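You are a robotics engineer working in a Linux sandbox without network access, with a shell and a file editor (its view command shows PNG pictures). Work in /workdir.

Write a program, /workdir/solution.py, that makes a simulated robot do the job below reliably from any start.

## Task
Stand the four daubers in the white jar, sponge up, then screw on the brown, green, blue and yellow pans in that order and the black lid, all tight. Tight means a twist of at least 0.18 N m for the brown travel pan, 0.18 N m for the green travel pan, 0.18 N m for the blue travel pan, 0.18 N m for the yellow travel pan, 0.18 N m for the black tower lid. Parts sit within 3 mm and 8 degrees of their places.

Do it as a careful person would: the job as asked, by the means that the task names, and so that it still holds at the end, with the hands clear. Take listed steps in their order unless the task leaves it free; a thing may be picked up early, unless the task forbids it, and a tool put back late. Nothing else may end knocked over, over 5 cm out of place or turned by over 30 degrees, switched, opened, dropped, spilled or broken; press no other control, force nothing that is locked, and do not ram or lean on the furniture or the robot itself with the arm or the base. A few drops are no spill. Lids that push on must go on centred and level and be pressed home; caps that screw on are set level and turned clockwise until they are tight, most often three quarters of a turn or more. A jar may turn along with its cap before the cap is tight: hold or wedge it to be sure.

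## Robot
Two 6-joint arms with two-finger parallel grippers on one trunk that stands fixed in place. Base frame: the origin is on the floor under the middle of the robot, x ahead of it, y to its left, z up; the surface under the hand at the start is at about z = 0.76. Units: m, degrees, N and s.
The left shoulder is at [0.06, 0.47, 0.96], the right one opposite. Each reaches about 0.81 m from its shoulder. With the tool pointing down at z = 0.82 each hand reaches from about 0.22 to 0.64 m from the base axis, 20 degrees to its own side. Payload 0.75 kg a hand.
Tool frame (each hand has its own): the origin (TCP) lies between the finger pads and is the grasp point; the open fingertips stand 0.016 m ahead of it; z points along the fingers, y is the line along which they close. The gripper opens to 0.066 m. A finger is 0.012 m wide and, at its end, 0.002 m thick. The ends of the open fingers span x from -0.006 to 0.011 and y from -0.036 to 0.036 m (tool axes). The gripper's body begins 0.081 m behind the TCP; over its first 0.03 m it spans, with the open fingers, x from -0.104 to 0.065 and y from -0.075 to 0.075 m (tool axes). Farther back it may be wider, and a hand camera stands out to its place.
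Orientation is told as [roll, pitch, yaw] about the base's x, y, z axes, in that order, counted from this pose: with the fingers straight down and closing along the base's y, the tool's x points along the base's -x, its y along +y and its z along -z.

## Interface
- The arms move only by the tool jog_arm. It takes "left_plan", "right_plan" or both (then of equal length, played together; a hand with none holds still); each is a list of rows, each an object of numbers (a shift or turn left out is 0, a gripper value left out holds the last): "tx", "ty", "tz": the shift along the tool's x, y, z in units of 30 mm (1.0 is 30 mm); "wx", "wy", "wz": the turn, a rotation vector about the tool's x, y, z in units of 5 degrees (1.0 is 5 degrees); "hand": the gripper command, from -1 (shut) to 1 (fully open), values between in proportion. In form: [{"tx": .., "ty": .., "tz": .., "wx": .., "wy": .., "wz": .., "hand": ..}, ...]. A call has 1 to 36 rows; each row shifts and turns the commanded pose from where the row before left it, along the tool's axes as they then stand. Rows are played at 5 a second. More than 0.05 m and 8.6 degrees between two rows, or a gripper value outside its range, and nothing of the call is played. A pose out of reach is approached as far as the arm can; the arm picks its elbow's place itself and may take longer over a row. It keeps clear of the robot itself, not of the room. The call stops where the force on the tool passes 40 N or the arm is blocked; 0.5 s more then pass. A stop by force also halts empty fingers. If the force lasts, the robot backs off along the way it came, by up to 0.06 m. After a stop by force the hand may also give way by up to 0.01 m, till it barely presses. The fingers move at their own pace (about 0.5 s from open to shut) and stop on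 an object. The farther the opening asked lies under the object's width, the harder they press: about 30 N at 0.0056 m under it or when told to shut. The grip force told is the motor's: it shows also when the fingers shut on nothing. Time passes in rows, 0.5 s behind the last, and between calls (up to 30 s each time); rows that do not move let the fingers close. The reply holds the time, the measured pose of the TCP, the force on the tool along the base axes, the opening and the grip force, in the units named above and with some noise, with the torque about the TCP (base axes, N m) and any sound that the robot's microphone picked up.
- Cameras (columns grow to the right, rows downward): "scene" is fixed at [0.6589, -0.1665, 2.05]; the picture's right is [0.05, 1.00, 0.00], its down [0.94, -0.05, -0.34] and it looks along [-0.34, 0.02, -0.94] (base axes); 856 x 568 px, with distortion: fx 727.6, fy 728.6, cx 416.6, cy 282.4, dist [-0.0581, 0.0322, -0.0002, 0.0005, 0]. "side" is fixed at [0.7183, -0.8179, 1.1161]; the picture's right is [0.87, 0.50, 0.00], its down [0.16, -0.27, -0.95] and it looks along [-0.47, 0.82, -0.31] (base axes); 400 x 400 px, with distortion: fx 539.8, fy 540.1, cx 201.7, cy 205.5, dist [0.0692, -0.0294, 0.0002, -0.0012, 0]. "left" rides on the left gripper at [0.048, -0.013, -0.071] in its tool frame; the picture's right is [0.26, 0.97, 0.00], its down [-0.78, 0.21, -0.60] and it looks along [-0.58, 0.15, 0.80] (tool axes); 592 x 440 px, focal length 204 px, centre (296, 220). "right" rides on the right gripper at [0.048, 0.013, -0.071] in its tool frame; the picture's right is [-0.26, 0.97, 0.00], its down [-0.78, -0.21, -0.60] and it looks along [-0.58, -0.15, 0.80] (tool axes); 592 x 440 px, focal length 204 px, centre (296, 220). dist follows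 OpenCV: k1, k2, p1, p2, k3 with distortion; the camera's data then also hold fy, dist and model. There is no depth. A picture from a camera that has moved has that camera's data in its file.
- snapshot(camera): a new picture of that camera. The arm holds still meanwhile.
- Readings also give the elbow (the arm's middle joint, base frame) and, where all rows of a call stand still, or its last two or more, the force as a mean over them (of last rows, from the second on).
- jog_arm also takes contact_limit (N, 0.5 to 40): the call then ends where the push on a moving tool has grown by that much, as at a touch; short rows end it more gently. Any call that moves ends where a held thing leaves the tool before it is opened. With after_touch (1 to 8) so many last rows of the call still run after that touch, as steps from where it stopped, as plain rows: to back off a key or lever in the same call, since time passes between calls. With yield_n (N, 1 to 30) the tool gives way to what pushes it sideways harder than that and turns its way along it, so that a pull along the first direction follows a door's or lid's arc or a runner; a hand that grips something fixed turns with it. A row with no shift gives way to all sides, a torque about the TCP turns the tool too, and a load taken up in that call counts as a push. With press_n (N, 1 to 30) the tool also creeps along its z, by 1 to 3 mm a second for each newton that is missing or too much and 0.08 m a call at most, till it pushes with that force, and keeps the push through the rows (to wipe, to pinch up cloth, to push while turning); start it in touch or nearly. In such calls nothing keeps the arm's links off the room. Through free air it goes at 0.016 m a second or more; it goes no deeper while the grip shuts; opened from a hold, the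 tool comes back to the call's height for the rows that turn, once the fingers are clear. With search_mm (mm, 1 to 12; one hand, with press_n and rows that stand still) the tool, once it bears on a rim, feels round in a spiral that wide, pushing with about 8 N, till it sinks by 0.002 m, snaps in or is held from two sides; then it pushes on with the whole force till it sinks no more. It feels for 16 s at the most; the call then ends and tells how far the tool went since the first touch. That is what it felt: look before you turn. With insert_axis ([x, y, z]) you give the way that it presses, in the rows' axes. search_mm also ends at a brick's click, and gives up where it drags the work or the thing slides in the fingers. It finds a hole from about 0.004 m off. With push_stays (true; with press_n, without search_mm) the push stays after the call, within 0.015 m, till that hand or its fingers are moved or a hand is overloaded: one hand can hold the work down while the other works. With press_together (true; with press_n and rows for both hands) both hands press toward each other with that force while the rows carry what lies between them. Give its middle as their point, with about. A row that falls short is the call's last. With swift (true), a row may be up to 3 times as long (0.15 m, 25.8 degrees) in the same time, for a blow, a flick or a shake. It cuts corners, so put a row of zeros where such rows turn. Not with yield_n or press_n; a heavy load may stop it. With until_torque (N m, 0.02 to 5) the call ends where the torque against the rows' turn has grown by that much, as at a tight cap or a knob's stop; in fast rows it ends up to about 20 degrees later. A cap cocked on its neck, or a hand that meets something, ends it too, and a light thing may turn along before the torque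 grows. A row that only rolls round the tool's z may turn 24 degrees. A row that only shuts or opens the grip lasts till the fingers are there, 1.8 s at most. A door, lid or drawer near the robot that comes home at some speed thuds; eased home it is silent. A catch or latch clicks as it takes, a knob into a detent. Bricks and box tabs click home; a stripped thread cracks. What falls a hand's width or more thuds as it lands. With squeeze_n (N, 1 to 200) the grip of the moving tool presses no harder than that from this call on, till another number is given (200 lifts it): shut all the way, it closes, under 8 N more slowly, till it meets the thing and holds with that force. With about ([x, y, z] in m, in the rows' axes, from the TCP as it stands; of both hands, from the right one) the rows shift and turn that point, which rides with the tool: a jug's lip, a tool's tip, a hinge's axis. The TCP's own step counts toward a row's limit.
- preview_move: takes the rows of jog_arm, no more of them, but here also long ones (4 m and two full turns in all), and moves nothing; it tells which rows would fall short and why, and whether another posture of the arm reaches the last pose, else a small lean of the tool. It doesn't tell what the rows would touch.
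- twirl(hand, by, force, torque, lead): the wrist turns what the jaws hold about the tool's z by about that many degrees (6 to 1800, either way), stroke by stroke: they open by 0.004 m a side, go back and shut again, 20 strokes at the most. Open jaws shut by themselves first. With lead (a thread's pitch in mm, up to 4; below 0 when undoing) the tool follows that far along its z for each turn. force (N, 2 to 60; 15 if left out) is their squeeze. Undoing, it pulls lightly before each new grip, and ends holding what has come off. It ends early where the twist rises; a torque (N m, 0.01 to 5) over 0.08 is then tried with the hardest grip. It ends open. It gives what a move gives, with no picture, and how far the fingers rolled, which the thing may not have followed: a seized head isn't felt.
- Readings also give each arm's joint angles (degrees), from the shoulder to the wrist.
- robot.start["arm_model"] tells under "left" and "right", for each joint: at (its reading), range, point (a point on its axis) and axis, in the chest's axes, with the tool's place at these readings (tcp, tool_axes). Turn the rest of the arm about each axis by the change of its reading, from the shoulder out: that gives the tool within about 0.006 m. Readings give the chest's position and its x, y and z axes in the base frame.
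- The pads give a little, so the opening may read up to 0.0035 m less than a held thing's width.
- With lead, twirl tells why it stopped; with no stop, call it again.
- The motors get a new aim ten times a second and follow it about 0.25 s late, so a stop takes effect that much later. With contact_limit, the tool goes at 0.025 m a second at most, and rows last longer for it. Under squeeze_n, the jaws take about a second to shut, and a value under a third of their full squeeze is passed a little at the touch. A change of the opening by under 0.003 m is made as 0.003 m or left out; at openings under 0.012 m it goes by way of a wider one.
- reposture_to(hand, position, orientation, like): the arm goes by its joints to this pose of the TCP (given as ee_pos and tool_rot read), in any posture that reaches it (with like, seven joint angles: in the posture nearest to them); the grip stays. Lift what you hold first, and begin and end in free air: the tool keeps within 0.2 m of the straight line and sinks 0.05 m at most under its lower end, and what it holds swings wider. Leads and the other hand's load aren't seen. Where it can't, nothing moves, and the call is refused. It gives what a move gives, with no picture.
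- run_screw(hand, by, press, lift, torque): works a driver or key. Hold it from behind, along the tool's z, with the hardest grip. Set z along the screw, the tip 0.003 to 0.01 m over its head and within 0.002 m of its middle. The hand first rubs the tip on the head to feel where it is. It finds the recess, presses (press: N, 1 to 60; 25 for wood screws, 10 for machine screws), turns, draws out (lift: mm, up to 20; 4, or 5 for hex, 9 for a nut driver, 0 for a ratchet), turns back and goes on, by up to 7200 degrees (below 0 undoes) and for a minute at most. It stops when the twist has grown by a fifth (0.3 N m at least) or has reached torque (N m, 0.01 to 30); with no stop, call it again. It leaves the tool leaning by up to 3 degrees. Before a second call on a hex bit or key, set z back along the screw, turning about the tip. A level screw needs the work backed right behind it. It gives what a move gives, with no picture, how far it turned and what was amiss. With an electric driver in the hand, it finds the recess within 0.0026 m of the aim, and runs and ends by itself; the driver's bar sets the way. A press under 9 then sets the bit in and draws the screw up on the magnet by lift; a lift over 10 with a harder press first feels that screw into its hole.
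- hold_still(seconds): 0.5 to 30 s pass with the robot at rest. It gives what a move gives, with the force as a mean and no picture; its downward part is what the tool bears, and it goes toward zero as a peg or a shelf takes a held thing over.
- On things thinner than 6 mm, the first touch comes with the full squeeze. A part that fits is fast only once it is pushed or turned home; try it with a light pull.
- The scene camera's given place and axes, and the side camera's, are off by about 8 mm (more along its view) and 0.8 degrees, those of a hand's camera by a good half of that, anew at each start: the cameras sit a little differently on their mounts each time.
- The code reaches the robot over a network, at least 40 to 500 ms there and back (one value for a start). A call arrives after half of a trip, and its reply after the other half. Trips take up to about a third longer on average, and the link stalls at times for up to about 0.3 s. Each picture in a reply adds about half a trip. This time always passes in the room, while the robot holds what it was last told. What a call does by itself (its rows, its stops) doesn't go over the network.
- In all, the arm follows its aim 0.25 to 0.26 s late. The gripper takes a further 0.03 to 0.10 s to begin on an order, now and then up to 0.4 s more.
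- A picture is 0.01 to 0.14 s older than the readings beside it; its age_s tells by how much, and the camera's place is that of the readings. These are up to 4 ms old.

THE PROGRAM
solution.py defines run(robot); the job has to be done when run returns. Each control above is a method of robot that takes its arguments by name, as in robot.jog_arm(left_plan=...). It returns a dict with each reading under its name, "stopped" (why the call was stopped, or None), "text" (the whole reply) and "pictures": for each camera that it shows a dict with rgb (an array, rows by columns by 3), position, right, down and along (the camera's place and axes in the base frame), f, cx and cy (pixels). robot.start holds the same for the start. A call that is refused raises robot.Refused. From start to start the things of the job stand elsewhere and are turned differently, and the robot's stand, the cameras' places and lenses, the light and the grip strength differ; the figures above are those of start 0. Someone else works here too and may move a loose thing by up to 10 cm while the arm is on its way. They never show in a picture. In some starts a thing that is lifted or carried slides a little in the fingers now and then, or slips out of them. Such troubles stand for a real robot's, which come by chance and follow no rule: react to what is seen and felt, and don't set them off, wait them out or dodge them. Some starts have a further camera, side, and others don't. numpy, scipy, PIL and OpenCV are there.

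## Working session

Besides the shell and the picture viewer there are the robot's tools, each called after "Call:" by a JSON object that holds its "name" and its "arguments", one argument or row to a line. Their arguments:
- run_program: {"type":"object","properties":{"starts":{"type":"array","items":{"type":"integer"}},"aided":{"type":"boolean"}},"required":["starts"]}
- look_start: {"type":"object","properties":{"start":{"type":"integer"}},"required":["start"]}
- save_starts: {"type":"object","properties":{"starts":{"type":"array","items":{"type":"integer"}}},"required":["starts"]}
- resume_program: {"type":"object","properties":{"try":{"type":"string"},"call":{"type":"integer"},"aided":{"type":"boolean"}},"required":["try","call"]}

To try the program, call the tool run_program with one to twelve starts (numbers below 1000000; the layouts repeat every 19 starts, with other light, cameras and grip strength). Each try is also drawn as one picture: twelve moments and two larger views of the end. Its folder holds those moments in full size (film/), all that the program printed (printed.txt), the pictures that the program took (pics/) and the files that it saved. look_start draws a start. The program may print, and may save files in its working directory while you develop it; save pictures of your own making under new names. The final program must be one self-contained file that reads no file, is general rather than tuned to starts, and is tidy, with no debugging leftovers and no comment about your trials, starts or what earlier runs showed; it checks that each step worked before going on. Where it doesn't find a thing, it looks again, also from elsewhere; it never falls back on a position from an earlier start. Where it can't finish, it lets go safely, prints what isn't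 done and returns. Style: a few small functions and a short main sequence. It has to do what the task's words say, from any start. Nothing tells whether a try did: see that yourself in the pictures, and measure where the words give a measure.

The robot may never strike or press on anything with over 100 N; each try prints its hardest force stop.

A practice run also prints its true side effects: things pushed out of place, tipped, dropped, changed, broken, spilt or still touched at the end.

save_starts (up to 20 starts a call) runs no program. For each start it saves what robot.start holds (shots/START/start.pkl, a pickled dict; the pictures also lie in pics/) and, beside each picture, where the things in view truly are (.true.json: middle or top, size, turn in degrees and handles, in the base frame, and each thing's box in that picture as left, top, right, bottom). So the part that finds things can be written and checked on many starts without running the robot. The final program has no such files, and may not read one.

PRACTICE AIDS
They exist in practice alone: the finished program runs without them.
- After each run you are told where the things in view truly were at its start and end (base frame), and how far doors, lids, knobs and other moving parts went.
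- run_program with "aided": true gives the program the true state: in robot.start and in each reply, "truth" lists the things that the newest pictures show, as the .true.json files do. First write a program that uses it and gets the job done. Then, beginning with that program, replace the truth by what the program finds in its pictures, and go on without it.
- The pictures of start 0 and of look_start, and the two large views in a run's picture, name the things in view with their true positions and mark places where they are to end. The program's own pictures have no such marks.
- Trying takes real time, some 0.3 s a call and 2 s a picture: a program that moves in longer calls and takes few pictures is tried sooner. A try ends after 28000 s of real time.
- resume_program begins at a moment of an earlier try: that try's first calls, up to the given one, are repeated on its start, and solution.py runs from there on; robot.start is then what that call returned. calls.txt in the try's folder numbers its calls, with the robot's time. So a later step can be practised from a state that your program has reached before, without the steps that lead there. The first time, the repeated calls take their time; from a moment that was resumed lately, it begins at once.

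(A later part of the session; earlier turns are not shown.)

```bash
cd /workdir; cat dev/p1_geom.py; cat dev/p3_parts.py
```

```text
import cv2
import numpy as np
from scipy.optimize import least_squares
from scipy.spatial.transform import Rotation
from dbg import *  #dbg

# ---------------------------------------------------------------- geometry
# All places are kept in the board's frame: origin in the middle of its top face, axes near the base's.

UP = np.array([0.0, 0.0, 1.0])
DOWNWARD = np.diag([-1.0, 1.0, -1.0])
BOARD_TOP, BOARD_THICK, BOARD_HALF = 0.766, 0.006, np.array([0.11, 0.26])
PITCH, GRID_FIRST = 0.02, np.array([-0.095, -0.25])


def turn(vector):
    return Rotation.from_rotvec(vector).as_matrix()


def turn_of(matrix):
    return Rotation.from_matrix(matrix).as_rotvec()


def yaw(degrees):
    return turn(UP * np.radians(degrees))


def norm(v):
    return float(np.linalg.norm(v))


def unit(v):
    return v / np.linalg.norm(v, axis=-1, keepdims=True)


def frame(rotation, place):
    pose = np.eye(4)
    pose[:3, :3], pose[:3, 3] = rotation, place
    return pose


def upright(place):
    return frame(np.eye(3), place)


def inverse(pose):
    return frame(pose[:3, :3].T, -pose[:3, :3].T @ pose[:3, 3])


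def carry(pose, points):
    return np.asarray(points) @ pose[:3, :3].T + pose[:3, 3]


def nudged(pose, change):
    """The pose turned about its own origin by change[:3] and shifted by change[3:]."""
    return frame(turn(change[:3]) @ pose[:3, :3], pose[:3, 3] + change[3:])


def gauss_newton(residual, start, steps=3, delta=1e-5):
    x = np.array(start, float)
    for _ in range(steps):
        r = residual(x)
        jacobian = np.stack([(residual(x + delta * e) - r) / delta for e in np.eye(len(x))], 1)
        x -= np.linalg.lstsq(jacobian, r, rcond=None)[0]
    return x, jacobian


class View:
    """A picture, freed of distortion, with the pose of its camera."""

    def __init__(self, picture):
        self.f, self.centre = picture["f"], np.array([picture["cx"], picture["cy"]]) - 0.5
        rgb = np.asarray(picture["rgb"])
        if picture.get("dist") is not None:
            lens = np.array([[self.f, 0, self.centre[0]], [0, picture["fy"], self.centre[1]], [0, 0, 1]])
            plain = lens.copy()
            plain[1, 1] = self.f
            maps = cv2.initUndistortRectifyMap(lens, np.array(picture["dist"], float), None, plain,
                                               rgb.shape[1::-1], cv2.CV_32F)
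            rgb = cv2.remap(rgb, *maps, cv2.INTER_CUBIC, borderMode=cv2.BORDER_REPLICATE)
        self.rgb = rgb.astype(np.float32)
        axes = np.stack([picture[k] for k in ("right", "down", "along")], 1)
        self.told = frame(Rotation.from_matrix(axes).as_matrix(), picture["position"])
        self.pose = self.told
        self.free = np.ones(rgb.shape[:2], bool)

    def project(self, points):
        p = carry(inverse(self.pose), points)
        return p[..., :2] / np.maximum(p[..., 2:], 1e-3) * self.f + self.centre

    def rays(self, pixels):
        p = (np.asarray(pixels, float) - self.centre) / self.f
        return np.concatenate([p, np.ones_like(p[..., :1])], -1)

    def on_plane(self, pixels, height):
        rays = self.rays(pixels) @ self.pose[:3, :3].T
        return self.pose[:3, 3] + rays * (height - self.pose[2, 3]) / np.minimum(rays[..., 2:], -1e-6)

    def sample(self, pixels, image=None):
        image = self.rgb if image is None else image
        flat = np.asarray(pixels, np.float32).reshape(-1, 2)
        padded = np.pad(flat, ((0, 256 - len(flat) % 256), (0, 0))).reshape(-1, 256, 2)
        values = cv2.remap(image, padded, None, cv2.INTER_LINEAR, borderMode=cv2.BORDER_REPLICATE)
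        return values.reshape((-1,) + image.shape[2:])[:len(flat)].reshape(pixels.shape[:-1] + image.shape[2:])

    def shows(self, pixels):
        """Whether these pixels are in the picture and not behind a finger."""
        p = np.round(pixels).astype(int)
        rows, columns = self.free.shape
        inside = (p[..., 0] > 2) & (p[..., 0] < columns - 3) & (p[..., 1] > 2) & (p[..., 1] < rows - 3)
        return inside & self.free[np.clip(p[..., 1], 0, rows - 1), np.clip(p[..., 0], 0, columns - 1)]


# ---------------------------------------------------------------- the board's grid tells where a camera is

def ridge_points(view):
    """Pixels on thin bright lines, and the direction of the line at each."""
    grey = np.log(cv2.GaussianBlur(view.rgb.mean(2), (0, 0), 1.2) + 12)
    gx, gy, xx, xy, yy = (cv2.Sobel(grey, cv2.CV_32F, i, j) / (8 if i + j == 1 else 4)
                          for i, j in ((1, 0), (0, 1), (2, 0), (1, 1), (0, 2)))
    gap = np.hypot((xx - yy) / 2, xy)
    bend = (xx + yy) / 2 - gap
    angle = 0.5 * np.arctan2(2 * xy, xx - yy)
    nx, ny = -np.sin(angle), np.cos(angle)
    shift = -(gx * nx + gy * ny) / np.minimum(bend, -1e-6)
    keep = (bend < -0.005) & (gap > -0.25 * bend) & (np.abs(shift) < 0.55) & view.free
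    rows, columns = np.nonzero(keep)
    normal = np.stack([nx[keep], ny[keep]], 1)
    pixels = np.stack([columns, rows], 1) + normal * shift[keep][:, None]
    one, other = view.sample(pixels[None] + np.array([3, -3])[:, None, None] * normal, grey)
    even = np.abs(one - other) < 1.2 * (grey[keep] - (one + other) / 2)
    even &= view.shows(pixels) & (grey[keep] > np.log(45))
    return pixels[even], (normal[:, ::-1] * [1, -1])[even]


def line_misses(view, pose, rays, family, lines):
    """Distance in pixels from each ray to its grid line (family 0: x is constant, 1: y is)."""
    normals = np.zeros_like(rays)
    normals[np.arange(len(rays)), family] = pose[2, 3]
    normals[:, 2] = lines - pose[:3, 3][family]
    normals = normals @ pose[:3, :3]
    return view.f * (normals * rays).sum(1) / np.hypot(normals[:, 0], normals[:, 1])


def square_up(view, pixels, along, rough):
    """Each point's family of lines, or -1. A rough pose is first turned till the lines run along the axes."""
    rays, start, change = view.rays(pixels), view.pose, np.zeros(3)

    def skews(x):
        axes = (turn(x) @ start[:3, :3])[[1, 0]]
        towards = unit(axes[:, None, :2] - rays[:, :2] * axes[:, None, 2:])
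        return towards[..., 0] * along[:, 1] - towards[..., 1] * along[:, 0]

    for width in (0.15, 0.1, 0.07, 0.05) if rough else ():
        off = np.abs(skews(change))
        family, index = off.argmin(0), np.arange(len(pixels))
        weight = 1 / (1 + (off.min(0) / width) ** 2) / np.sqrt(len(pixels))
        change, _ = gauss_newton(lambda x: np.r_[weight * skews(x)[family, index], 0.02 * x], change, 2)
    view.pose = nudged(start, np.r_[change, 0, 0, 0])
    off = np.abs(skews(change))
    return np.where(off.min(0) < 0.2, off.argmin(0), -1)


def match_pitch(view, pixels, family):
    """Raise or lower and shift the view's pose till the lines fall on the grid."""
    spots = view.on_plane(pixels, 0)[:, :2]
    values, middle = spots[np.arange(len(spots)), family], np.median(spots, 0)
    weight = np.exp(-((spots - middle) ** 2).sum(1) / (2 * 0.08 ** 2))
    height = view.pose[2, 3]
    scales = 1 + np.linspace(-1, 1, 81) * min(0.3, 0.03 / height)
    waves = weight * np.exp(2j * np.pi / PITCH * scales[:, None] * (values - middle[family]))
    sums = np.stack([waves[:, family == k].sum(1) for k in (0, 1)], 1)
    best = np.argmax(np.abs(sums).sum(1))
    place = view.pose[:3, 3]
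    scaled = middle + scales[best] * (place[:2] - middle)
    scaled += GRID_FIRST - middle - np.angle(sums[best]) * PITCH / (2 * np.pi)
    scaled -= np.round((scaled - place[:2]) / PITCH) * PITCH
    view.pose = frame(view.pose[:3, :3], np.r_[scaled, height * scales[best]])


def fit_lines(view, pixels, family):
    """Fit the pose to the nearest grid lines; gives the points that lie on one and the pose's spread."""
    rays, index = view.rays(pixels), np.arange(len(pixels))
    for width, radius in ((2.5, 0.06), (2.0, 0.09), (1.5, 0.14), (1.0, 0.3), (0.7, 1.0), (0.6, 1.0)):
        spots = view.on_plane(pixels, 0)[:, :2]
        first, start = GRID_FIRST[family], view.pose
        lines = first + np.round((spots[index, family] - first) / PITCH) * PITCH
        miss = line_misses(view, start, rays, family, lines)
        weight = np.exp(-((spots - np.median(spots, 0)) ** 2).sum(1) / (2 * radius ** 2)) / (1 + (miss / width) ** 2)
        change, jacobian = gauss_newton(lambda x: np.r_[
            weight * line_misses(view, nudged(start, x), rays, family, lines), x * [30, 30, 30, 200, 200, 200]],
            np.zeros(6), 2)
        view.pose = nudged(start, change)
    return np.abs(miss) < 0.7, np.sqrt(np.diag(np.linalg.inv(jacobian.T @ jacobian)))


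def fit_grid(view, margin):
    """Correct view.pose by the grid, up to whole squares; tells whether enough of the grid was seen."""
    start = view.pose
    pixels, along = ridge_points(view)
    spots = view.on_plane(pixels, 0)
    square = view.f * PITCH * start[2, 3] / ((spots - start[:3, 3]) ** 2).sum(1)
    keep = (np.abs(spots[:, :2]) < BOARD_HALF + margin).all(1) & (square > 6)
    pixels, along = pixels[keep], along[keep]
    for rough in ((False, True) if margin < 0.01 else (True,)):
        view.pose = start
        if len(pixels) < 150:
            break
        family = square_up(view, pixels, along, rough)
        if min((family == 0).sum(), (family == 1).sum()) < 50:
            continue
        if rough:
            match_pitch(view, pixels[family >= 0], family[family >= 0])
        on_line, spread = fit_lines(view, pixels[family >= 0], family[family >= 0])
        drift = np.median(view.on_plane(pixels, 0) - spots[keep], 0)[:2]
        view.pose[:2, 3] -= np.round(drift / PITCH) * PITCH
        counts = np.bincount(family[family >= 0][on_line], minlength=2)
        view.stats = (rough, counts, on_line.mean(), np.degrees(spread[:3].max()), 1000 * spread[3:].max())  #dbg
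        if on_line.mean() > 0.5 and counts.min() > 40 and spread[:3].max() < 0.008 and spread[3:].max() < 0.004:
            return True
    view.pose = start
    return False


def board_outline():
    """Points along the board's edge and the outward direction at each."""
    places, normals = [], []
    for axis, count in ((0, 40), (1, 24)):
        for sign in (-1, 1):
            spots = np.zeros((count, 3))
            spots[:, axis] = sign * BOARD_HALF[axis]
            spots[:, 1 - axis] = np.linspace(-0.97, 0.97, count) * BOARD_HALF[1 - axis]
            places.append(spots)
            normals.append(np.tile(np.eye(3)[axis] * sign, (count, 1)))
    return np.vstack(places), np.vstack(normals)


def outline_score(view, shifts, degrees=0.0):
    """How much brighter it is inside the board's outline than outside, for each shift of that outline."""
    places, normals = np.array(board_outline()) @ yaw(degrees).T
    places = places + np.c_[shifts, np.zeros(len(shifts))][:, None]
    inner, outer = (view.project(places + sign * 0.0045 * normals) for sign in (-1, 1))
    image = np.log(cv2.GaussianBlur(view.rgb[..., 0], (0, 0), 1.0) + 10)
    rise = np.clip(view.sample(inner, image) - view.sample(outer, image), -0.2, 0.5)
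    return (rise * (view.shows(inner) & view.shows(outer))).mean(1)


def lattice(xs, ys):
    return np.stack(np.meshgrid(xs, ys, indexing="ij"), -1).reshape(-1, 2)


def fit_board(view):
    """Correct a rough view.pose by the grid and by the board's outline; tells whether that worked."""
    if not fit_grid(view, 0.03):
        return False
    shifts = lattice(np.arange(-3, 4), np.arange(-3, 4)) * PITCH
    scores = outline_score(view, shifts)
    view.pose[:2, 3] -= shifts[scores.argmax()]
    best, second = np.sort(scores)[:-3:-1]
    view.margin = (best, second)  #dbg
    return best - second > 0.015 and fit_grid(view, 0.005)


def find_board(view):
    """The board's pose in the base frame, from a view of the whole table; None if it isn't seen."""
    view.pose = nudged(view.told, np.r_[0, 0, 0, 0, 0, -BOARD_TOP])
    shifts = lattice(np.arange(0.2, 0.6, 0.006), np.arange(-0.35, 0.35, 0.006))
    scores = {degrees: outline_score(view, shifts, degrees) for degrees in np.arange(-14, 15, 2)}
    degrees = max(scores, key=lambda d: scores[d].max())
    board = frame(yaw(degrees), np.r_[shifts[scores[degrees].argmax()], BOARD_TOP])
    view.pose = inverse(board) @ view.told
    view.margin = scores[degrees].max()  #dbg
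    if scores[degrees].max() < 0.12:
        return None
    fit_outline(view)
    return board


def find_edges(view, image, pixels, normals, reach, falls=0.0):
    """The steepest rise of the image near each pixel along its normal, and how steep. A fall counts by that share."""
    offsets = np.arange(-reach - 1.5, reach + 1.6, 0.5)
    rise = 2 * np.gradient(view.sample(pixels[:, None] + offsets[:, None] * normals[:, None], image), axis=1)
    slope = np.maximum(np.maximum(rise, -falls * rise), 1e-3)
    peak = offsets[(slope * np.exp(-(offsets / (1.2 * reach)) ** 2) * (np.abs(offsets) <= reach)).argmax(1)]
    weight = slope ** 3 * (np.abs(offsets - peak[:, None]) <= 1.5)
    return pixels + (weight @ offsets / weight.sum(1))[:, None] * normals, slope[offsets == peak[:, None]]


def fit_outline(view):
    """Correct a far camera's pose by the board's edges."""
    (places, outward), start, change = board_outline(), view.pose, np.zeros(6)
    image = cv2.GaussianBlur(view.rgb[..., 0], (0, 0), 1.2)
    normals = unit(view.project(places - 0.001 * outward) - view.project(places))

    def seen(x):
        view.pose = nudged(start, x)
        return view.project(places)

    for reach in (14, 10, 6, 3):
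        found, slope = find_edges(view, image, seen(change), normals, reach)
        for width in (reach / 2, reach / 4, reach / 8):
            weight = np.minimum(1, slope / 5) / np.sqrt(1 + (((seen(change) - found) * normals).sum(1) / width) ** 2)
            change, _ = gauss_newton(
                lambda x: np.r_[weight * ((seen(x) - found) * normals).sum(1), x / 0.01], change, 1)
    seen(change)
from p2_arm import *
import collections

# ---------------------------------------------------------------- the parts
# Each is a turned shape with its foot at the origin: corners of its profile (radius and height in mm), and for
# each face between two corners how strongly it stands out from the board in the part's own tone.

PAN = [(0, 0, 0), (26.5, 0, 0), (27.1, 2.3, 1), (27.1, 12.4, 0), (27, 13.5, 0), (24.2, 13.5, 0), (24.2, 18.55, 0),
       (22.05, 18.55, 1), (0, 18.55, 0)]
SPONGE = [(7.25, 18.9, 1), (7.25, 24.2, 1), (4.6, 28, 1), (0, 28, 0)]
PROFILES = {
    "jar": [(0, 0, 1), (27.05, 1.2, 1), (27.05, 28.7, 1), (24.2, 28.7, 1), (24.2, 34, 1), (22.2, 34, 0.6),
            (22.2, 4.8, -1), (0, 4.8, 0)],
    "lid": [(0, 0, -1), (26.9, 0.1, -1), (26.9, 12.3, -1), (25.6, 13.7, -1), (0, 13.7, 0)],
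    "dauber": [(0, 0, -1), (7, 0.5, -1), (7, 18.9, 1)] + SPONGE,
    "sponge": [(0, 0, 0), (7, 0.5, 0), (7, 18.9, 1)] + SPONGE,
    "brown": PAN, "green": PAN, "blue": PAN, "yellow": PAN}
TONES = {"jar": [1, 0, 0], "lid": [0.2, 0.6, 0.2], "dauber": [0, 1, 0], "brown": [1, -0.5, -0.5],
         "green": [-0.4, 1, -0.6], "blue": [-0.8, 0, 0.8], "yellow": [0.5, 0.5, -1], "sponge": [1, 1, -2]}

# How far a fit may turn (about x, y, z) and shift a part from the pose that it starts with.
RESTING = np.array([0.005, 0.005, 0.1, 0.02, 0.02, 0.0002])
SLID = np.array([0.005, 0.005, 0.005, 0.003, 0.003, 0.002])
HELD = np.array([0.03, 0.03, 0.03, 0.003, 0.003, 0.0007])
FREE = np.array([0.1, 0.1, 0.1, 0.02, 0.02, 0.005])


def profile(kind):
    return np.array(PROFILES[kind], float) * [0.001, 0.001, 1]


def height(kind):
    return profile(kind)[:, 1].max()


def radius(kind):
    return profile(kind)[:, 0].max()


class Part(collections.namedtuple("Part", "kind pose level")):
    """A loose part, or the tower by its top part, whose foot is then level above the jar's."""

    @property
    def foot(self):
        return carry(self.pose, -UP * self.level)

    @property
    def top(self):
        return carry(self.pose, UP * height(self.kind))

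    @property
    def tilt(self):
        return np.degrees(np.arccos(min(self.pose[2, 2], 1)))

    def at(self, pose):
        return self._replace(pose=pose)


def first_face(kind, eye, rays):
    """Distance along each ray (in the part's frame) to the first face it meets, and that face's level; else 0."""
    corners = profile(kind)
    (r0, z0, level), (r1, z1, _) = corners[:-1].T, corners[1:].T
    z1 = np.where(z1 == z0, z1 + 1e-6, z1)
    slope, rays = (r1 - r0) / (z1 - z0), rays[..., None, :]
    start, rate = r0 + slope * (eye[2] - z0), slope * rays[..., 2]
    a, b = (rays[..., :2] ** 2).sum(-1) - rate ** 2, rays[..., :2] @ eye[:2] - start * rate
    square = b ** 2 - a * (eye[:2] @ eye[:2] - start ** 2)
    hits = (-b + np.array([1, -1]).reshape((2,) + (1,) * b.ndim) * np.sqrt(np.maximum(square, 0))) / a
    share = (eye[2] + hits * rays[..., 2] - z0) / (z1 - z0)
    hits = np.where((square > 0) & (share >= 0) & (share <= 1), hits, np.inf).min(0)
    return hits.min(-1), np.where(np.isfinite(hits.min(-1)), level[hits.argmin(-1)], 0)


def outline(kind, view, pose):
    """Points of the part (in its frame) that show as an edge, and there the way in the picture to the higher tone."""
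    corners, eye = profile(kind), carry(inverse(pose), view.pose[:3, 3])
    angles = np.linspace(0, 2 * np.pi, 72 if radius(kind) > 0.01 else 28, endpoint=False)
    around = np.stack([np.cos(angles), np.sin(angles), 0 * angles], 1)
    points = [r * around + z * UP for r, z, _ in corners[1:-1]]
    along = [np.cross(UP, around)] * len(points)
    for (r0, z0, _), (r1, z1, _) in zip(corners, corners[1:]):
        if r0 == r1 and z1 - z0 > 0.004 and norm(eye[:2]) > r0:
            heights = np.arange(z0 + 0.001, z1, 0.002)[:, None]
            for angle in np.arctan2(eye[1], eye[0]) + np.array([1, -1]) * np.arccos(r0 / norm(eye[:2])):
                points.append(r0 * np.array([np.cos(angle), np.sin(angle), 0]) + heights * UP)
                along.append(UP + 0 * heights)
    points, along = np.vstack(points), np.vstack(along)
    pixels = view.project(carry(pose, points))
    normals = unit(view.project(carry(pose, points + along * 1e-4)) - pixels)[:, ::-1] * [1, -1]
    rays = view.rays(pixels + np.array([0.1, -0.1, 1.5, -1.5])[:, None, None] * normals)
    _, levels = first_face(kind, eye, rays @ (pose[:3, :3].T @ view.pose[:3, :3]).T)
    step, wide = levels[0] - levels[1], levels[2] - levels[3]
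    distance, _ = first_face(kind, eye, points - eye)
    keep = (np.abs(step) > 0.3) & (step * wide > 0) & (distance > 0.995)
    return points[keep], (normals * np.sign(step)[:, None])[keep]


def tone(view, kind):
    """The picture in the part's own tone. A sponge is often shaded, so it goes by its pale hue alone."""
    rgb = view.rgb
    if kind == "sponge":
        rgb = 100 * np.log(cv2.GaussianBlur(rgb, (0, 0), 0.7).clip(0) + 25)
        rgb[np.ptp(rgb, axis=2) > 55] = 0
    return cv2.GaussianBlur(rgb @ np.float32(TONES[kind]), (0, 0), 0.7)


def fit_part(kind, view, pose, doubt, reaches=(6, 4, 2.5, 2)):
    """Fit the part's tilt and place to its edges. Gives the pose and the share of its edges that were found."""
    image, change = tone(view, kind), np.zeros(6)
    for reach in reaches:
        points, normals = outline(kind, view, nudged(pose, change))
        pixels = view.project(carry(nudged(pose, change), points))
        shown = view.shows(pixels)
        if shown.sum() < (7 if kind == "sponge" else 12):
            return pose, 0.0
        points, normals = points[shown], normals[shown]
        found, slope = find_edges(view, image, pixels[shown], normals, reach, 0.6 if kind == "lid" else 0)

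        def misses(x):
            return ((view.project(carry(nudged(pose, x), points)) - found) * normals).sum(1)

        clear = np.minimum(1, slope / 3)
        for width in (reach / 2, reach / 4):
            weight = clear / np.sqrt(1 + (misses(change) / width) ** 2)
            change, _ = gauss_newton(lambda x: np.r_[weight * misses(x), x / doubt], change, 1)
    close = max(0.8, 0.0007 * view.f / norm((view.pose - pose)[:3, 3]))
    return nudged(pose, change), float(np.mean(clear * (np.abs(misses(change)) < close)))


def divider_angle(view, jar, level=0.0256):
    """The turn, in degrees about the jar's axis, of the bright cross that divides it, and how clearly it shows."""
    angles = np.radians(np.arange(0, 360, 1.0))
    spokes = np.stack([np.cos(angles), np.sin(angles), 0 * angles], 1)[:, None]
    points = spokes * np.linspace(0.005, 0.019, 12)[:, None] + level * UP
    beside = np.cross(UP, spokes) * 0.0022
    pixels = view.project(carry(jar, [points, points + beside, points - beside]))
    on, one, other = view.sample(pixels, tone(view, "jar"))
    ridge = np.clip(np.log((on + 10) / (np.maximum(one, other) + 10)), -0.2, 0.5).reshape(4, 90, -1).mean((0, 2))
    return float(ridge.argmax()), float(ridge.max())
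```

```bash
cd /workdir; cat dev/p2_arm.py; cat dev/show.py dev/logrobot.py dev/bench.py dev/st.sh
```

```text
from p1_geom import *
import copy, itertools

# ---------------------------------------------------------------- the arms

JOINTS = [0, 1, 3, 4, 5, 6]
LIMITS = np.radians([[-165, -95, 22, -165, 14, -171], [165, 66, 165, 165, 120, 171]])
FRICTION = np.radians([0.23, 0.65, 0.42, 0.09, 0.07, 0.2])
TIP = np.array([0, 0, 0.02])
MOUNTS = {"left": frame(turn([-0.5437, -0.4185, 1.2641]), [0.04829, -0.01288, -0.07107]),
          "right": frame(turn([-0.4483, -0.5821, 1.7592]), [0.04805, 0.0129, -0.07119])}
FINGER = np.array([[13.2, 11.8, -8], [8.8, 0, 16], [-1.6, 0, 16], [-16.1, 3.9, -25]]) / 1000


class Chain:
    """Forward and inverse kinematics of one arm, in the base frame."""

    def __init__(self, model, chest):
        self.at = np.radians(model["at"])[JOINTS]
        self.points = np.array(model["point"])[JOINTS] + chest
        self.axes = unit(np.array(model["axis"])[JOINTS])
        axes = Rotation.from_matrix(np.array(model["tool_axes"]).T).as_matrix()
        self.tool = frame(axes, np.array(model["tcp"]) + chest)
        upper, fore, self.hand = np.linalg.norm(np.diff([*self.points[[1, 2, 4]], self.tool[:3, 3]], axis=0), axis=1)
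        self.reach = upper + fore

    def forward(self, angles):
        """The tool's pose, and how it turns and shifts with each joint."""
        pose, axes, points = np.eye(4), [], []
        turns = turn(self.axes * (angles - self.at)[:, None])
        for axis, point, rotation in zip(self.axes, self.points, turns):
            axes.append(pose[:3, :3] @ axis)
            points.append(carry(pose, point))
            pose = pose @ frame(rotation, point - rotation @ point)
        pose = pose @ self.tool
        return pose, np.c_[axes, np.cross(axes, pose[:3, 3] - np.array(points))].T

    def solve(self, goal, angles):
        """Joint angles near the given ones for this tool pose, or None."""
        for _ in range(40):
            pose, jacobian = self.forward(angles)
            miss = np.r_[turn_of(goal[:3, :3] @ pose[:3, :3].T), goal[:3, 3] - pose[:3, 3]]
            if norm(miss) < 1e-6:
                return angles
            step = np.linalg.solve(jacobian.T @ jacobian + 1e-6 * np.eye(6), jacobian.T @ miss)
            angles = angles + step * min(1, 0.4 / np.abs(step).max())
        return None


def read_pose(reply, side):
    rotation = Rotation.from_euler("xyz", reply[side + "_tool_rot"], degrees=True).as_matrix()
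    return frame(rotation @ DOWNWARD, reply[side + "_ee_pos"])


def rows_between(a, b):
    """The row from one pose to the next; halved where it would be too long."""
    step = inverse(a) @ b
    values = np.r_[step[:3, 3] / 0.03, np.degrees(turn_of(step[:3, :3])) / 5]
    if max(norm(values[:3]), norm(values[3:])) > 1.65:
        middle = nudged(a, change_between(a, b) / 2)
        return rows_between(a, middle) + rows_between(middle, b)
    return [dict(zip(("tx", "ty", "tz", "wx", "wy", "wz"), values.tolist()))]


def change_between(a, b):
    return np.r_[turn_of(b[:3, :3] @ a[:3, :3].T), b[:3, 3] - a[:3, 3]]


def eased(rows):
    """Shares of a way that takes so many rows at full pace, starting and ending gently."""
    count = int(np.ceil(rows)) + 2
    pace = np.minimum(1, np.minimum((np.arange(count) + 1) / 2, (count - np.arange(count)) ** 2 / 9))
    return np.cumsum(pace) / pace.sum()


def finger_outlines(side, opening):
    """The edges of both fingers as the hand's camera sees them, in the tool's frame."""
    sign = 1 if side == "right" else -1
    return [(FINGER + [0, opening / 2, 0]) * [1, s * sign, 1] for s in (1, -1)]


def fit_mount(views, side, opening):
    """The camera's pose in the tool's frame, from the open fingers' edges in a few pictures; or None."""
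    view = copy.copy(views[0])
    grey = cv2.GaussianBlur(np.max([v.rgb.mean(2) for v in views], 0), (0, 0), 0.9)
    edges = [(a + (b - a) * share, (b - a) * np.sign(a[1])) for outline in finger_outlines(side, opening)
             for a, b in zip(outline, outline[1:]) for share in np.linspace(0.15, 0.85, 12)]
    points, along = np.array(edges).transpose(1, 0, 2)
    view.pose = mount = MOUNTS[side]
    normals = unit(view.project(points + along * 1e-3) - view.project(points))[:, ::-1] * [-1, 1]
    shifts = np.array(list(itertools.product(np.arange(-0.016, 0.0161, 0.001), repeat=3)))
    pixels, image = view.project(points - shifts[:, None]), np.log(cv2.GaussianBlur(grey, (0, 0), 1.2) + 8)
    steps = view.sample(pixels + 3 * normals, image) - view.sample(pixels - 3 * normals, image)
    change = np.r_[0, 0, 0, shifts[np.clip(steps, -0.3, 0.6).mean(1).argmax()]]

    def seen(x):
        view.pose = nudged(mount, x)
        return view.project(points)

    for reach in (5, 3.5, 3):
        offsets = np.linspace(-reach, reach, 33)
        values = view.sample(seen(change)[:, None] + offsets[:, None] * normals[:, None], grey)
        slope = np.maximum(np.gradient(values, axis=1), 1e-3) ** 3
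        found = seen(change) + (slope @ offsets / slope.sum(1))[:, None] * normals
        clear = values[:, -1] > 1.5 * values[:, 0] + 8
        fit = least_squares(lambda x: np.r_[((seen(x) - found) * normals).sum(1) * clear / 0.6,
                                            x / np.repeat([0.005, 0.005], 3)], change, loss="soft_l1", x_scale=0.001)
        change = fit.x
    good = clear & (np.abs(fit.fun[:-6]) < 1)
    return nudged(mount, change) if good.reshape(6, -1).mean(1).min() > 0.4 else None


class Trouble(Exception):
    """A step did not work out."""


class Arm:
    """One arm, steered in the board's frame. Each look at the grid improves its calibration."""

    def __init__(self, robot, side):
        self.robot, self.side, self.sign = robot, side, 1 if side == "left" else -1
        self.chain = Chain(robot.start["arm_model"][side], np.array(robot.start["chest position"]))
        self.base, self.mount = upright(-UP * BOARD_TOP), MOUNTS[side]
        self.errors, self.looks, self.rest = np.zeros(12), [], np.zeros(6)
        self.slack, self.landings = np.zeros(6), 0
        self.load, self.release, self.failed_grips = None, 0.066, []
        self.read(robot.start)

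    def read(self, reply):
        angles = np.radians(reply[self.side + "_joint angles"])[JOINTS]
        solved = self.chain.solve(read_pose(reply, self.side), angles)
        self.reply, self.angles = reply, angles if solved is None else solved
        self.opening = reply[self.side + "_gripper_width"]

    def model(self, angles, errors):
        """The tool's true pose for these joint readings."""
        return nudged(np.eye(4), errors[6:]) @ self.base @ self.chain.forward(angles + errors[:6])[0]

    @property
    def pose(self):
        return nudged(self.model(self.angles, self.errors), self.rest)

    def solve(self, goal, near):
        """The joint readings at which the tool truly has this pose, or None."""
        placed = nudged(np.eye(4), self.errors[6:]) @ self.base
        angles = self.chain.solve(inverse(placed) @ nudged(goal, -self.rest), near + self.errors[:6])
        return None if angles is None else angles - self.errors[:6]

    @property
    def shoulder(self):
        return carry(self.base, self.chain.points[1])

    def spare_reach(self, goal):
        return self.chain.reach - norm(carry(goal, -UP * self.chain.hand) - self.shoulder)

    def posture(self, goal):
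        """Joint readings for this pose with the wrist bent downward and each joint well in its range, or None."""
        if self.spare_reach(goal) < 0:
            return None
        way = goal[:3, 3] - self.shoulder
        angles = self.solve(goal, np.r_[-self.sign * np.arctan2(way[1], way[0]), np.radians([20, 70, 0, 70, 0])])
        if angles is None:
            return None
        if angles[4] < 0:
            angles = angles * [1, 1, 1, 1, -1, 1] + [0, 0, 0, np.pi, 0, np.pi]
        angles = (angles + np.pi) % (2 * np.pi) - np.pi
        return angles if ((angles > LIMITS[0]) & (angles < LIMITS[1])).all() else None

    def route(self, goal, stride=0.035, swing=7.0):
        """Joint readings along the straight way to the goal."""
        start = self.pose
        bend = norm(change_between(start, goal)[:3])
        end = self.solve(goal, self.angles) if bend < 0.1 else self.posture(goal)
        if end is None:
            raise Trouble("a pose is out of reach")
        shift, sweep = goal[:3, 3] - start[:3, 3], np.abs(end - self.angles)[3:].max()
        way = [self.angles]
        for share in eased(max(norm(shift) / stride, np.degrees(max(bend, sweep)) / swing)):
            angles = self.angles + share * (end - self.angles)
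            rotation = turn(self.rest[:3]) @ self.model(angles, self.errors)[:3, :3]
            way.append(self.solve(frame(rotation, start[:3, 3] + share * shift), angles))
            if way[-1] is None:
                raise Trouble("a way is out of reach")
        return way

    def jog(self, rows, **options):
        for i in range(0, len(rows), 36):
            try:
                self.read(self.robot.jog_arm(**{self.side + "_plan": rows[i:i + 36]}, **options))
            except self.robot.Refused as refusal:
                raise Trouble(str(refusal))
            if self.reply["stopped"] or "press_n" in options:
                self.slack, self.landings = np.zeros(6), 0
            if self.reply["stopped"]:
                raise Trouble(self.reply["stopped"])

    def follow(self, way):
        """Lead the joints along this way. Each aim runs ahead by the joint's friction, and is eased at the end.

        Where the arm lands is partly chance, so the sag is taken as a running mean of the last landings.
        """
        aims, lead = [way[0] + self.slack], self.slack
        for a, b in zip(way, way[1:]):
            moving = (np.abs(b - a) > 2e-4) | (np.abs(way[-1] - a) > 5e-4) & (np.sign(b - a) == np.sign(way[-1] - a))
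            lead = np.where(moving, np.sign(b - a) * FRICTION, lead)
            aims.append(b + lead)
        poses = [self.chain.forward(aim)[0] for aim in aims + [aims[-1], aims[-1], way[-1]]]
        self.jog([row for a, b in zip(poses, poses[1:]) for row in rows_between(a, b)])
        self.landings = 1 if np.abs(way[-1] - way[0])[:5].max() > 0.2 else min(self.landings + 1, 2.5)
        self.slack = (way[-1] - self.angles) * (1 - 1 / self.landings)

    def miss(self, goal):
        """The way, in the tool's axes, from the fingertips to where the goal has them."""
        return carry(inverse(self.pose) @ goal, TIP) - TIP

    def trim(self, miss):
        """Shift the fingertips sideways by the wrist alone, which sticks less than the large joints."""
        pose, jacobian = self.chain.forward(self.angles)
        shifts = pose[:3, :3].T @ (jacobian[3:] + np.cross(jacobian[:3].T, pose[:3, :3] @ TIP).T)
        step = np.linalg.solve(shifts[:2, 3:5], miss[:2])
        self.follow([self.angles, self.angles + np.r_[0, 0, 0, np.clip(step, -0.02, 0.02), 0]])

    def move(self, goal, within=0.012, stride=0.035):
        """Go straight to the goal, and correct till the fingertips are that near (along the tool, or 1.6 mm)."""
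        trace = []  #dbg
        self.follow(self.route(goal, stride))
        for attempt in range(8):
            miss, bend = self.miss(goal), norm(change_between(self.pose, goal)[:3])
            trace.append(np.round(miss * 1000, 1))  #dbg
            deep_enough = abs(miss[2]) < max(within, 0.0016) and bend < max(0.03, 5 * within)
            if deep_enough and norm(miss[:2]) < within:
                break
            if deep_enough and norm(miss[:2]) < 0.003:
                self.trim(miss)
            elif attempt > 1 and norm(miss) > max(within, 0.01):
                raise Trouble("the %s arm is held up" % self.side)
            else:
                self.follow(self.route(goal, stride))
        if within < 0.003 and len(trace) > 3: say("   move", within * 1000, *trace, "%.1f" % np.degrees(bend))  #dbg

    def grip(self, opening, **options):
        self.jog([{"hand": float(np.clip(opening / 0.033 - 1, -1, 1))}, {}, {}], **options)

    def snapshot(self):
        before = read_pose(self.reply, self.side)  #dbg
        self.read(self.robot.hold_still(seconds=0.5))
        if norm((read_pose(self.reply, self.side) - before)[:3, 3]) > 0.0005: say("   crept", (read_pose(self.reply, self.side) - before)[:3, 3] * 1000)  #dbg
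        view = View(self.robot.snapshot(camera=self.side)["pictures"][self.side])
        self.place_view(view)
        return view

    def place_view(self, view):
        """Give the view its expected pose, and mask the fingers in it."""
        hidden, view.pose = np.zeros(view.free.shape, np.uint8), self.mount
        for outline in finger_outlines(self.side, self.opening):
            outer, tip, heel, inner = view.project(outline)
            corners = [tip + 12 * (outer - tip), tip, heel, heel + 5 * (inner - heel)]
            corners.append([corners[0][0], corners[3][1]])
            cv2.fillPoly(hidden, [np.round(corners).astype(np.int32)], 1)
        view.free, view.pose = cv2.dilate(hidden, np.ones((7, 7))) == 0, self.pose @ self.mount

    def look(self):
        """A picture with its camera's pose corrected by the grid, where that is in view."""
        view = self.snapshot()
        expected = view.pose
        if fit_grid(view, 0.005) and norm((view.pose - expected)[:3, 3]) < 0.008:
            self.learn(view)
        else:
            view.pose = expected
            say("   (no grid)")  #dbg
        self.robot.note(pose=view.pose, tool=self.pose, mount=self.mount, opening=self.opening, side=self.side)  #dbg
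        if norm((view.pose - expected)[:3, 3]) > 0.0015: say("   look", self.robot.pics, (view.pose - expected)[:3, 3] * 1000)  #dbg
        return view

    def learn(self, view):
        seen = view.pose @ inverse(self.mount)
        self.looks = [(angles, pose) for angles, pose in self.looks if norm(angles - self.angles) > 0.06][-24:]
        self.looks.append((self.angles, seen))
        scale = np.repeat([0.002, 0.0005], 3)
        doubt = np.r_[[0.01] * 3, [0.05] * 3, 0.005, 0.005, 0.02, [0.02] * 3]

        def misses(x):
            return np.array([change_between(self.model(angles, x), pose) / scale for angles, pose in self.looks])

        weight = 1 / np.sqrt(1 + (misses(self.errors) ** 2).mean(1, keepdims=True) / 9 * (len(self.looks) > 4))
        self.errors, _ = gauss_newton(lambda x: np.r_[(weight * misses(x)).ravel(), x / doubt], self.errors, 2)
        self.rest = change_between(self.model(self.angles, self.errors), seen)
"""show.py run idx[:zoom] ... : pictures of a run by look number, flipped upright"""
import sys; from p7_job import *; from logrobot import readlog; from util import *
def looks(run):
    L=readlog('/workdir/runs/'+run); out={}; n=0
    for name,kw,r in L:
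        if name=='snapshot':
            n+=1; v=View(r['pictures'][kw['camera']]); v.truth=r.get('truth'); v.cam=kw['camera']; out[n]=v
        if name=='note' and 'mount' in kw:
            a=Arm.__new__(Arm); a.side=kw['side']; a.mount=kw['mount']; a.opening=kw['opening']
            class X(Arm): pose=kw['tool']
            a.__class__=X; a.place_view(v); v.pose=kw['pose']; v.tool=kw['tool']; v.opening=kw['opening']; v.mount=kw['mount']
    return out
def crop(v,c,half,size=480,marks=()):
    m=v.project(c); s=half*v.f/norm(v.pose[:3,3]-c); k=size/2/s
    M=np.array([[k,0,size/2-k*m[0]],[0,k,size/2-k*m[1]]])
    im=np.clip(cv2.warpAffine(v.rgb,M,(size,size),flags=cv2.INTER_CUBIC)*1.3,0,255).astype(np.uint8)
    for P in marks:
        for p in v.project(P)@M[:,:2].T+M[:,2]: cv2.circle(im,tuple(np.round(p).astype(int)),1,(255,0,0),-1)
    return im
if __name__=='__main__':
    V=looks(sys.argv[1]); ims=[]
    for a in sys.argv[2:]:
        n,*z=a.split(':'); v=V[int(n)]
        im=crop(v,carry(v.tool,[0,0,float(z[1]) if len(z)>1 else .03]),float(z[0])) if z else cv2.resize(np.clip(v.rgb*1.2,0,255).astype('u1'),(480,480))
        cv2.putText(im,a,(3,14),0,.5,(255,255,0)); ims.append(im)
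    save('/tmp/a.png',montage(ims,min(3,len(ims))))
import pickle,numpy as np
class Log:
    def __init__(s,robot):
        s.robot=robot; s.start=robot.start; s.Refused=robot.Refused; s.n=0; s.pics=0; s.truth=robot.start.get('truth')
        s.f=open('log.pkl','wb'); s.put('start',{},robot.start)
    def put(s,name,kw,r):
        pickle.dump((name,kw,r),s.f); s.f.flush()
    def note(s,**kw): s.put('note',kw,None)
    def __getattr__(s,name):
        def call(**kw):
            r=getattr(s.robot,name)(**kw); s.n+=1; s.put(name,kw,r)
            if name=='snapshot': s.pics+=1; s.truth=r.get('truth')
            for l in r.get('text','').split('\n'):
                if 'sound' in l or 'hear' in l: print('   SOUND',s.n,l)
            return r
        return call
def readlog(path):
    f=open(path+'/log.pkl','rb'); out=[]
    while True:
        try: out.append(pickle.load(f))
        except EOFError: return out
"""bench.py run... : detection on the logged pictures against the truth"""
from show import *; from t36 import kindof; import t2,re,sys,pickle
def truths(v,B):
    out=[]
    for t in v.truth or []:
        k=kindof(t['name'])
        if k: out.append((k,carry(inverse(B),t['centre']),t['tilt'],t['foot_top_z'][0]-BOARD_TOP))
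    return out
def check(v,B,tag,hand):
    T=truths(v,B); jar=[c for k,c,_,_ in T if k=='jar']
    for kind in ['jar','dauber']+CAPS:
        def resting(k,c,z):
            if k=='dauber': return z<.002
            above=[1 for k2,c2,_,z2 in T if k2!='dauber' and norm((c2-c)[:2])<.03 and z2>z+.005]
            return not above and (z<.002 or any(norm((c-j)[:2])<.003 for j in jar) and all(z2<.002 for k2,c2,_,z2 in T if k2=='jar') and abs((z-FIRST_LEVEL+.004)%TIER-.004)<.003)
        want=[(c,t,z) for k,c,t,z in T if k==kind and resting(k,c,z)]
        if hand:
            p=lambda c:v.project(c[None])
            want=[w for w in want if norm((w[0]-v.tool[:3,3])[:2])<(.06 if v.tool[2,3]<.15 else .15) and v.shows(v.project(w[0]+np.array([yaw(a)[:,0] for a in range(0,360,30)])*radius(kind))).mean()>.8 and w[0][2]<v.tool[2,3]-.04]
        if not want: continue
        level=want[0][2] if want[0][2]>.01 else 0.
        if level: level=cap_level(CAPS.index(kind))
        found=find_parts(kind,v,level); mid=lambda p:carry(p.pose,UP*height(kind)/2)
        if kind=='dauber': found=[p for p in found if all(norm((p.top-j)[:2])>.027 for j in jar)]
        for c,t,z in want:
            d=[norm((mid(p)-c)[:2]) for p in found]; N[hand]+=1
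            if not d or min(d)>.005: print(tag,kind,'MISS',c*1e3,t,'%.0f'%(1e3*min(d+[.999])))
            elif (found[int(np.argmin(d))].tilt>45)!=(t>45): print(tag,kind,'POSE',c*1e3,t)
        for i,p in enumerate(found):
            if all(norm((mid(p)-c)[:2])>.02 for k,c,_,_ in T if k==kind): print(tag,kind,'FALSE rank',i,'of',len(want),mid(p)*1e3,int(p.tilt))
N=[0,0]
for a in sys.argv[1:]:
    if a=='starts':
        for s in list(range(19))+list(range(100,120)):
            st=pickle.load(open(f'/workdir/shots/{s}/start.pkl','rb')); v=View(st['pictures']['scene']); find_board(v)
            from tr import truth
            v.truth=truth(s); check(v,t2.boardpose(s),'start %d'%s,0)
        continue
    V=looks(a); B=t2.boardpose(int(re.search(r'start(\d+)',a)[1])%19); pose=None
    for n,v in V.items():
        b=[t for t in v.truth or [] if 'project board' in t['name']]
        if b and n==1: B=frame(B[:3,:3],np.r_[b[0]['centre'][:2],BOARD_TOP])
        if v.cam=='scene':
            if pose is None: find_board(v); pose=v.pose
            v.pose=pose; check(v,B,'%s %d scene'%(a,n),0)
        elif hasattr(v,'tool'): check(v,B,'%s %d'%(a,n),1)
print(N)
for r in /workdir/runs/$1_start*; do echo -n "${r##*/}: "; grep -E "SEAT|gap|TROUBLE|search|bad grip|DONE" $r/dbg.txt | awk '/search/{printf " s"} /bad grip/{printf " b"} /SEAT/{printf " %s",substr($2,1,2)} /gap/{printf ":%s",$2} /TROUBLE/{printf " T"} /DONE/{printf " done"}'; echo; done
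```

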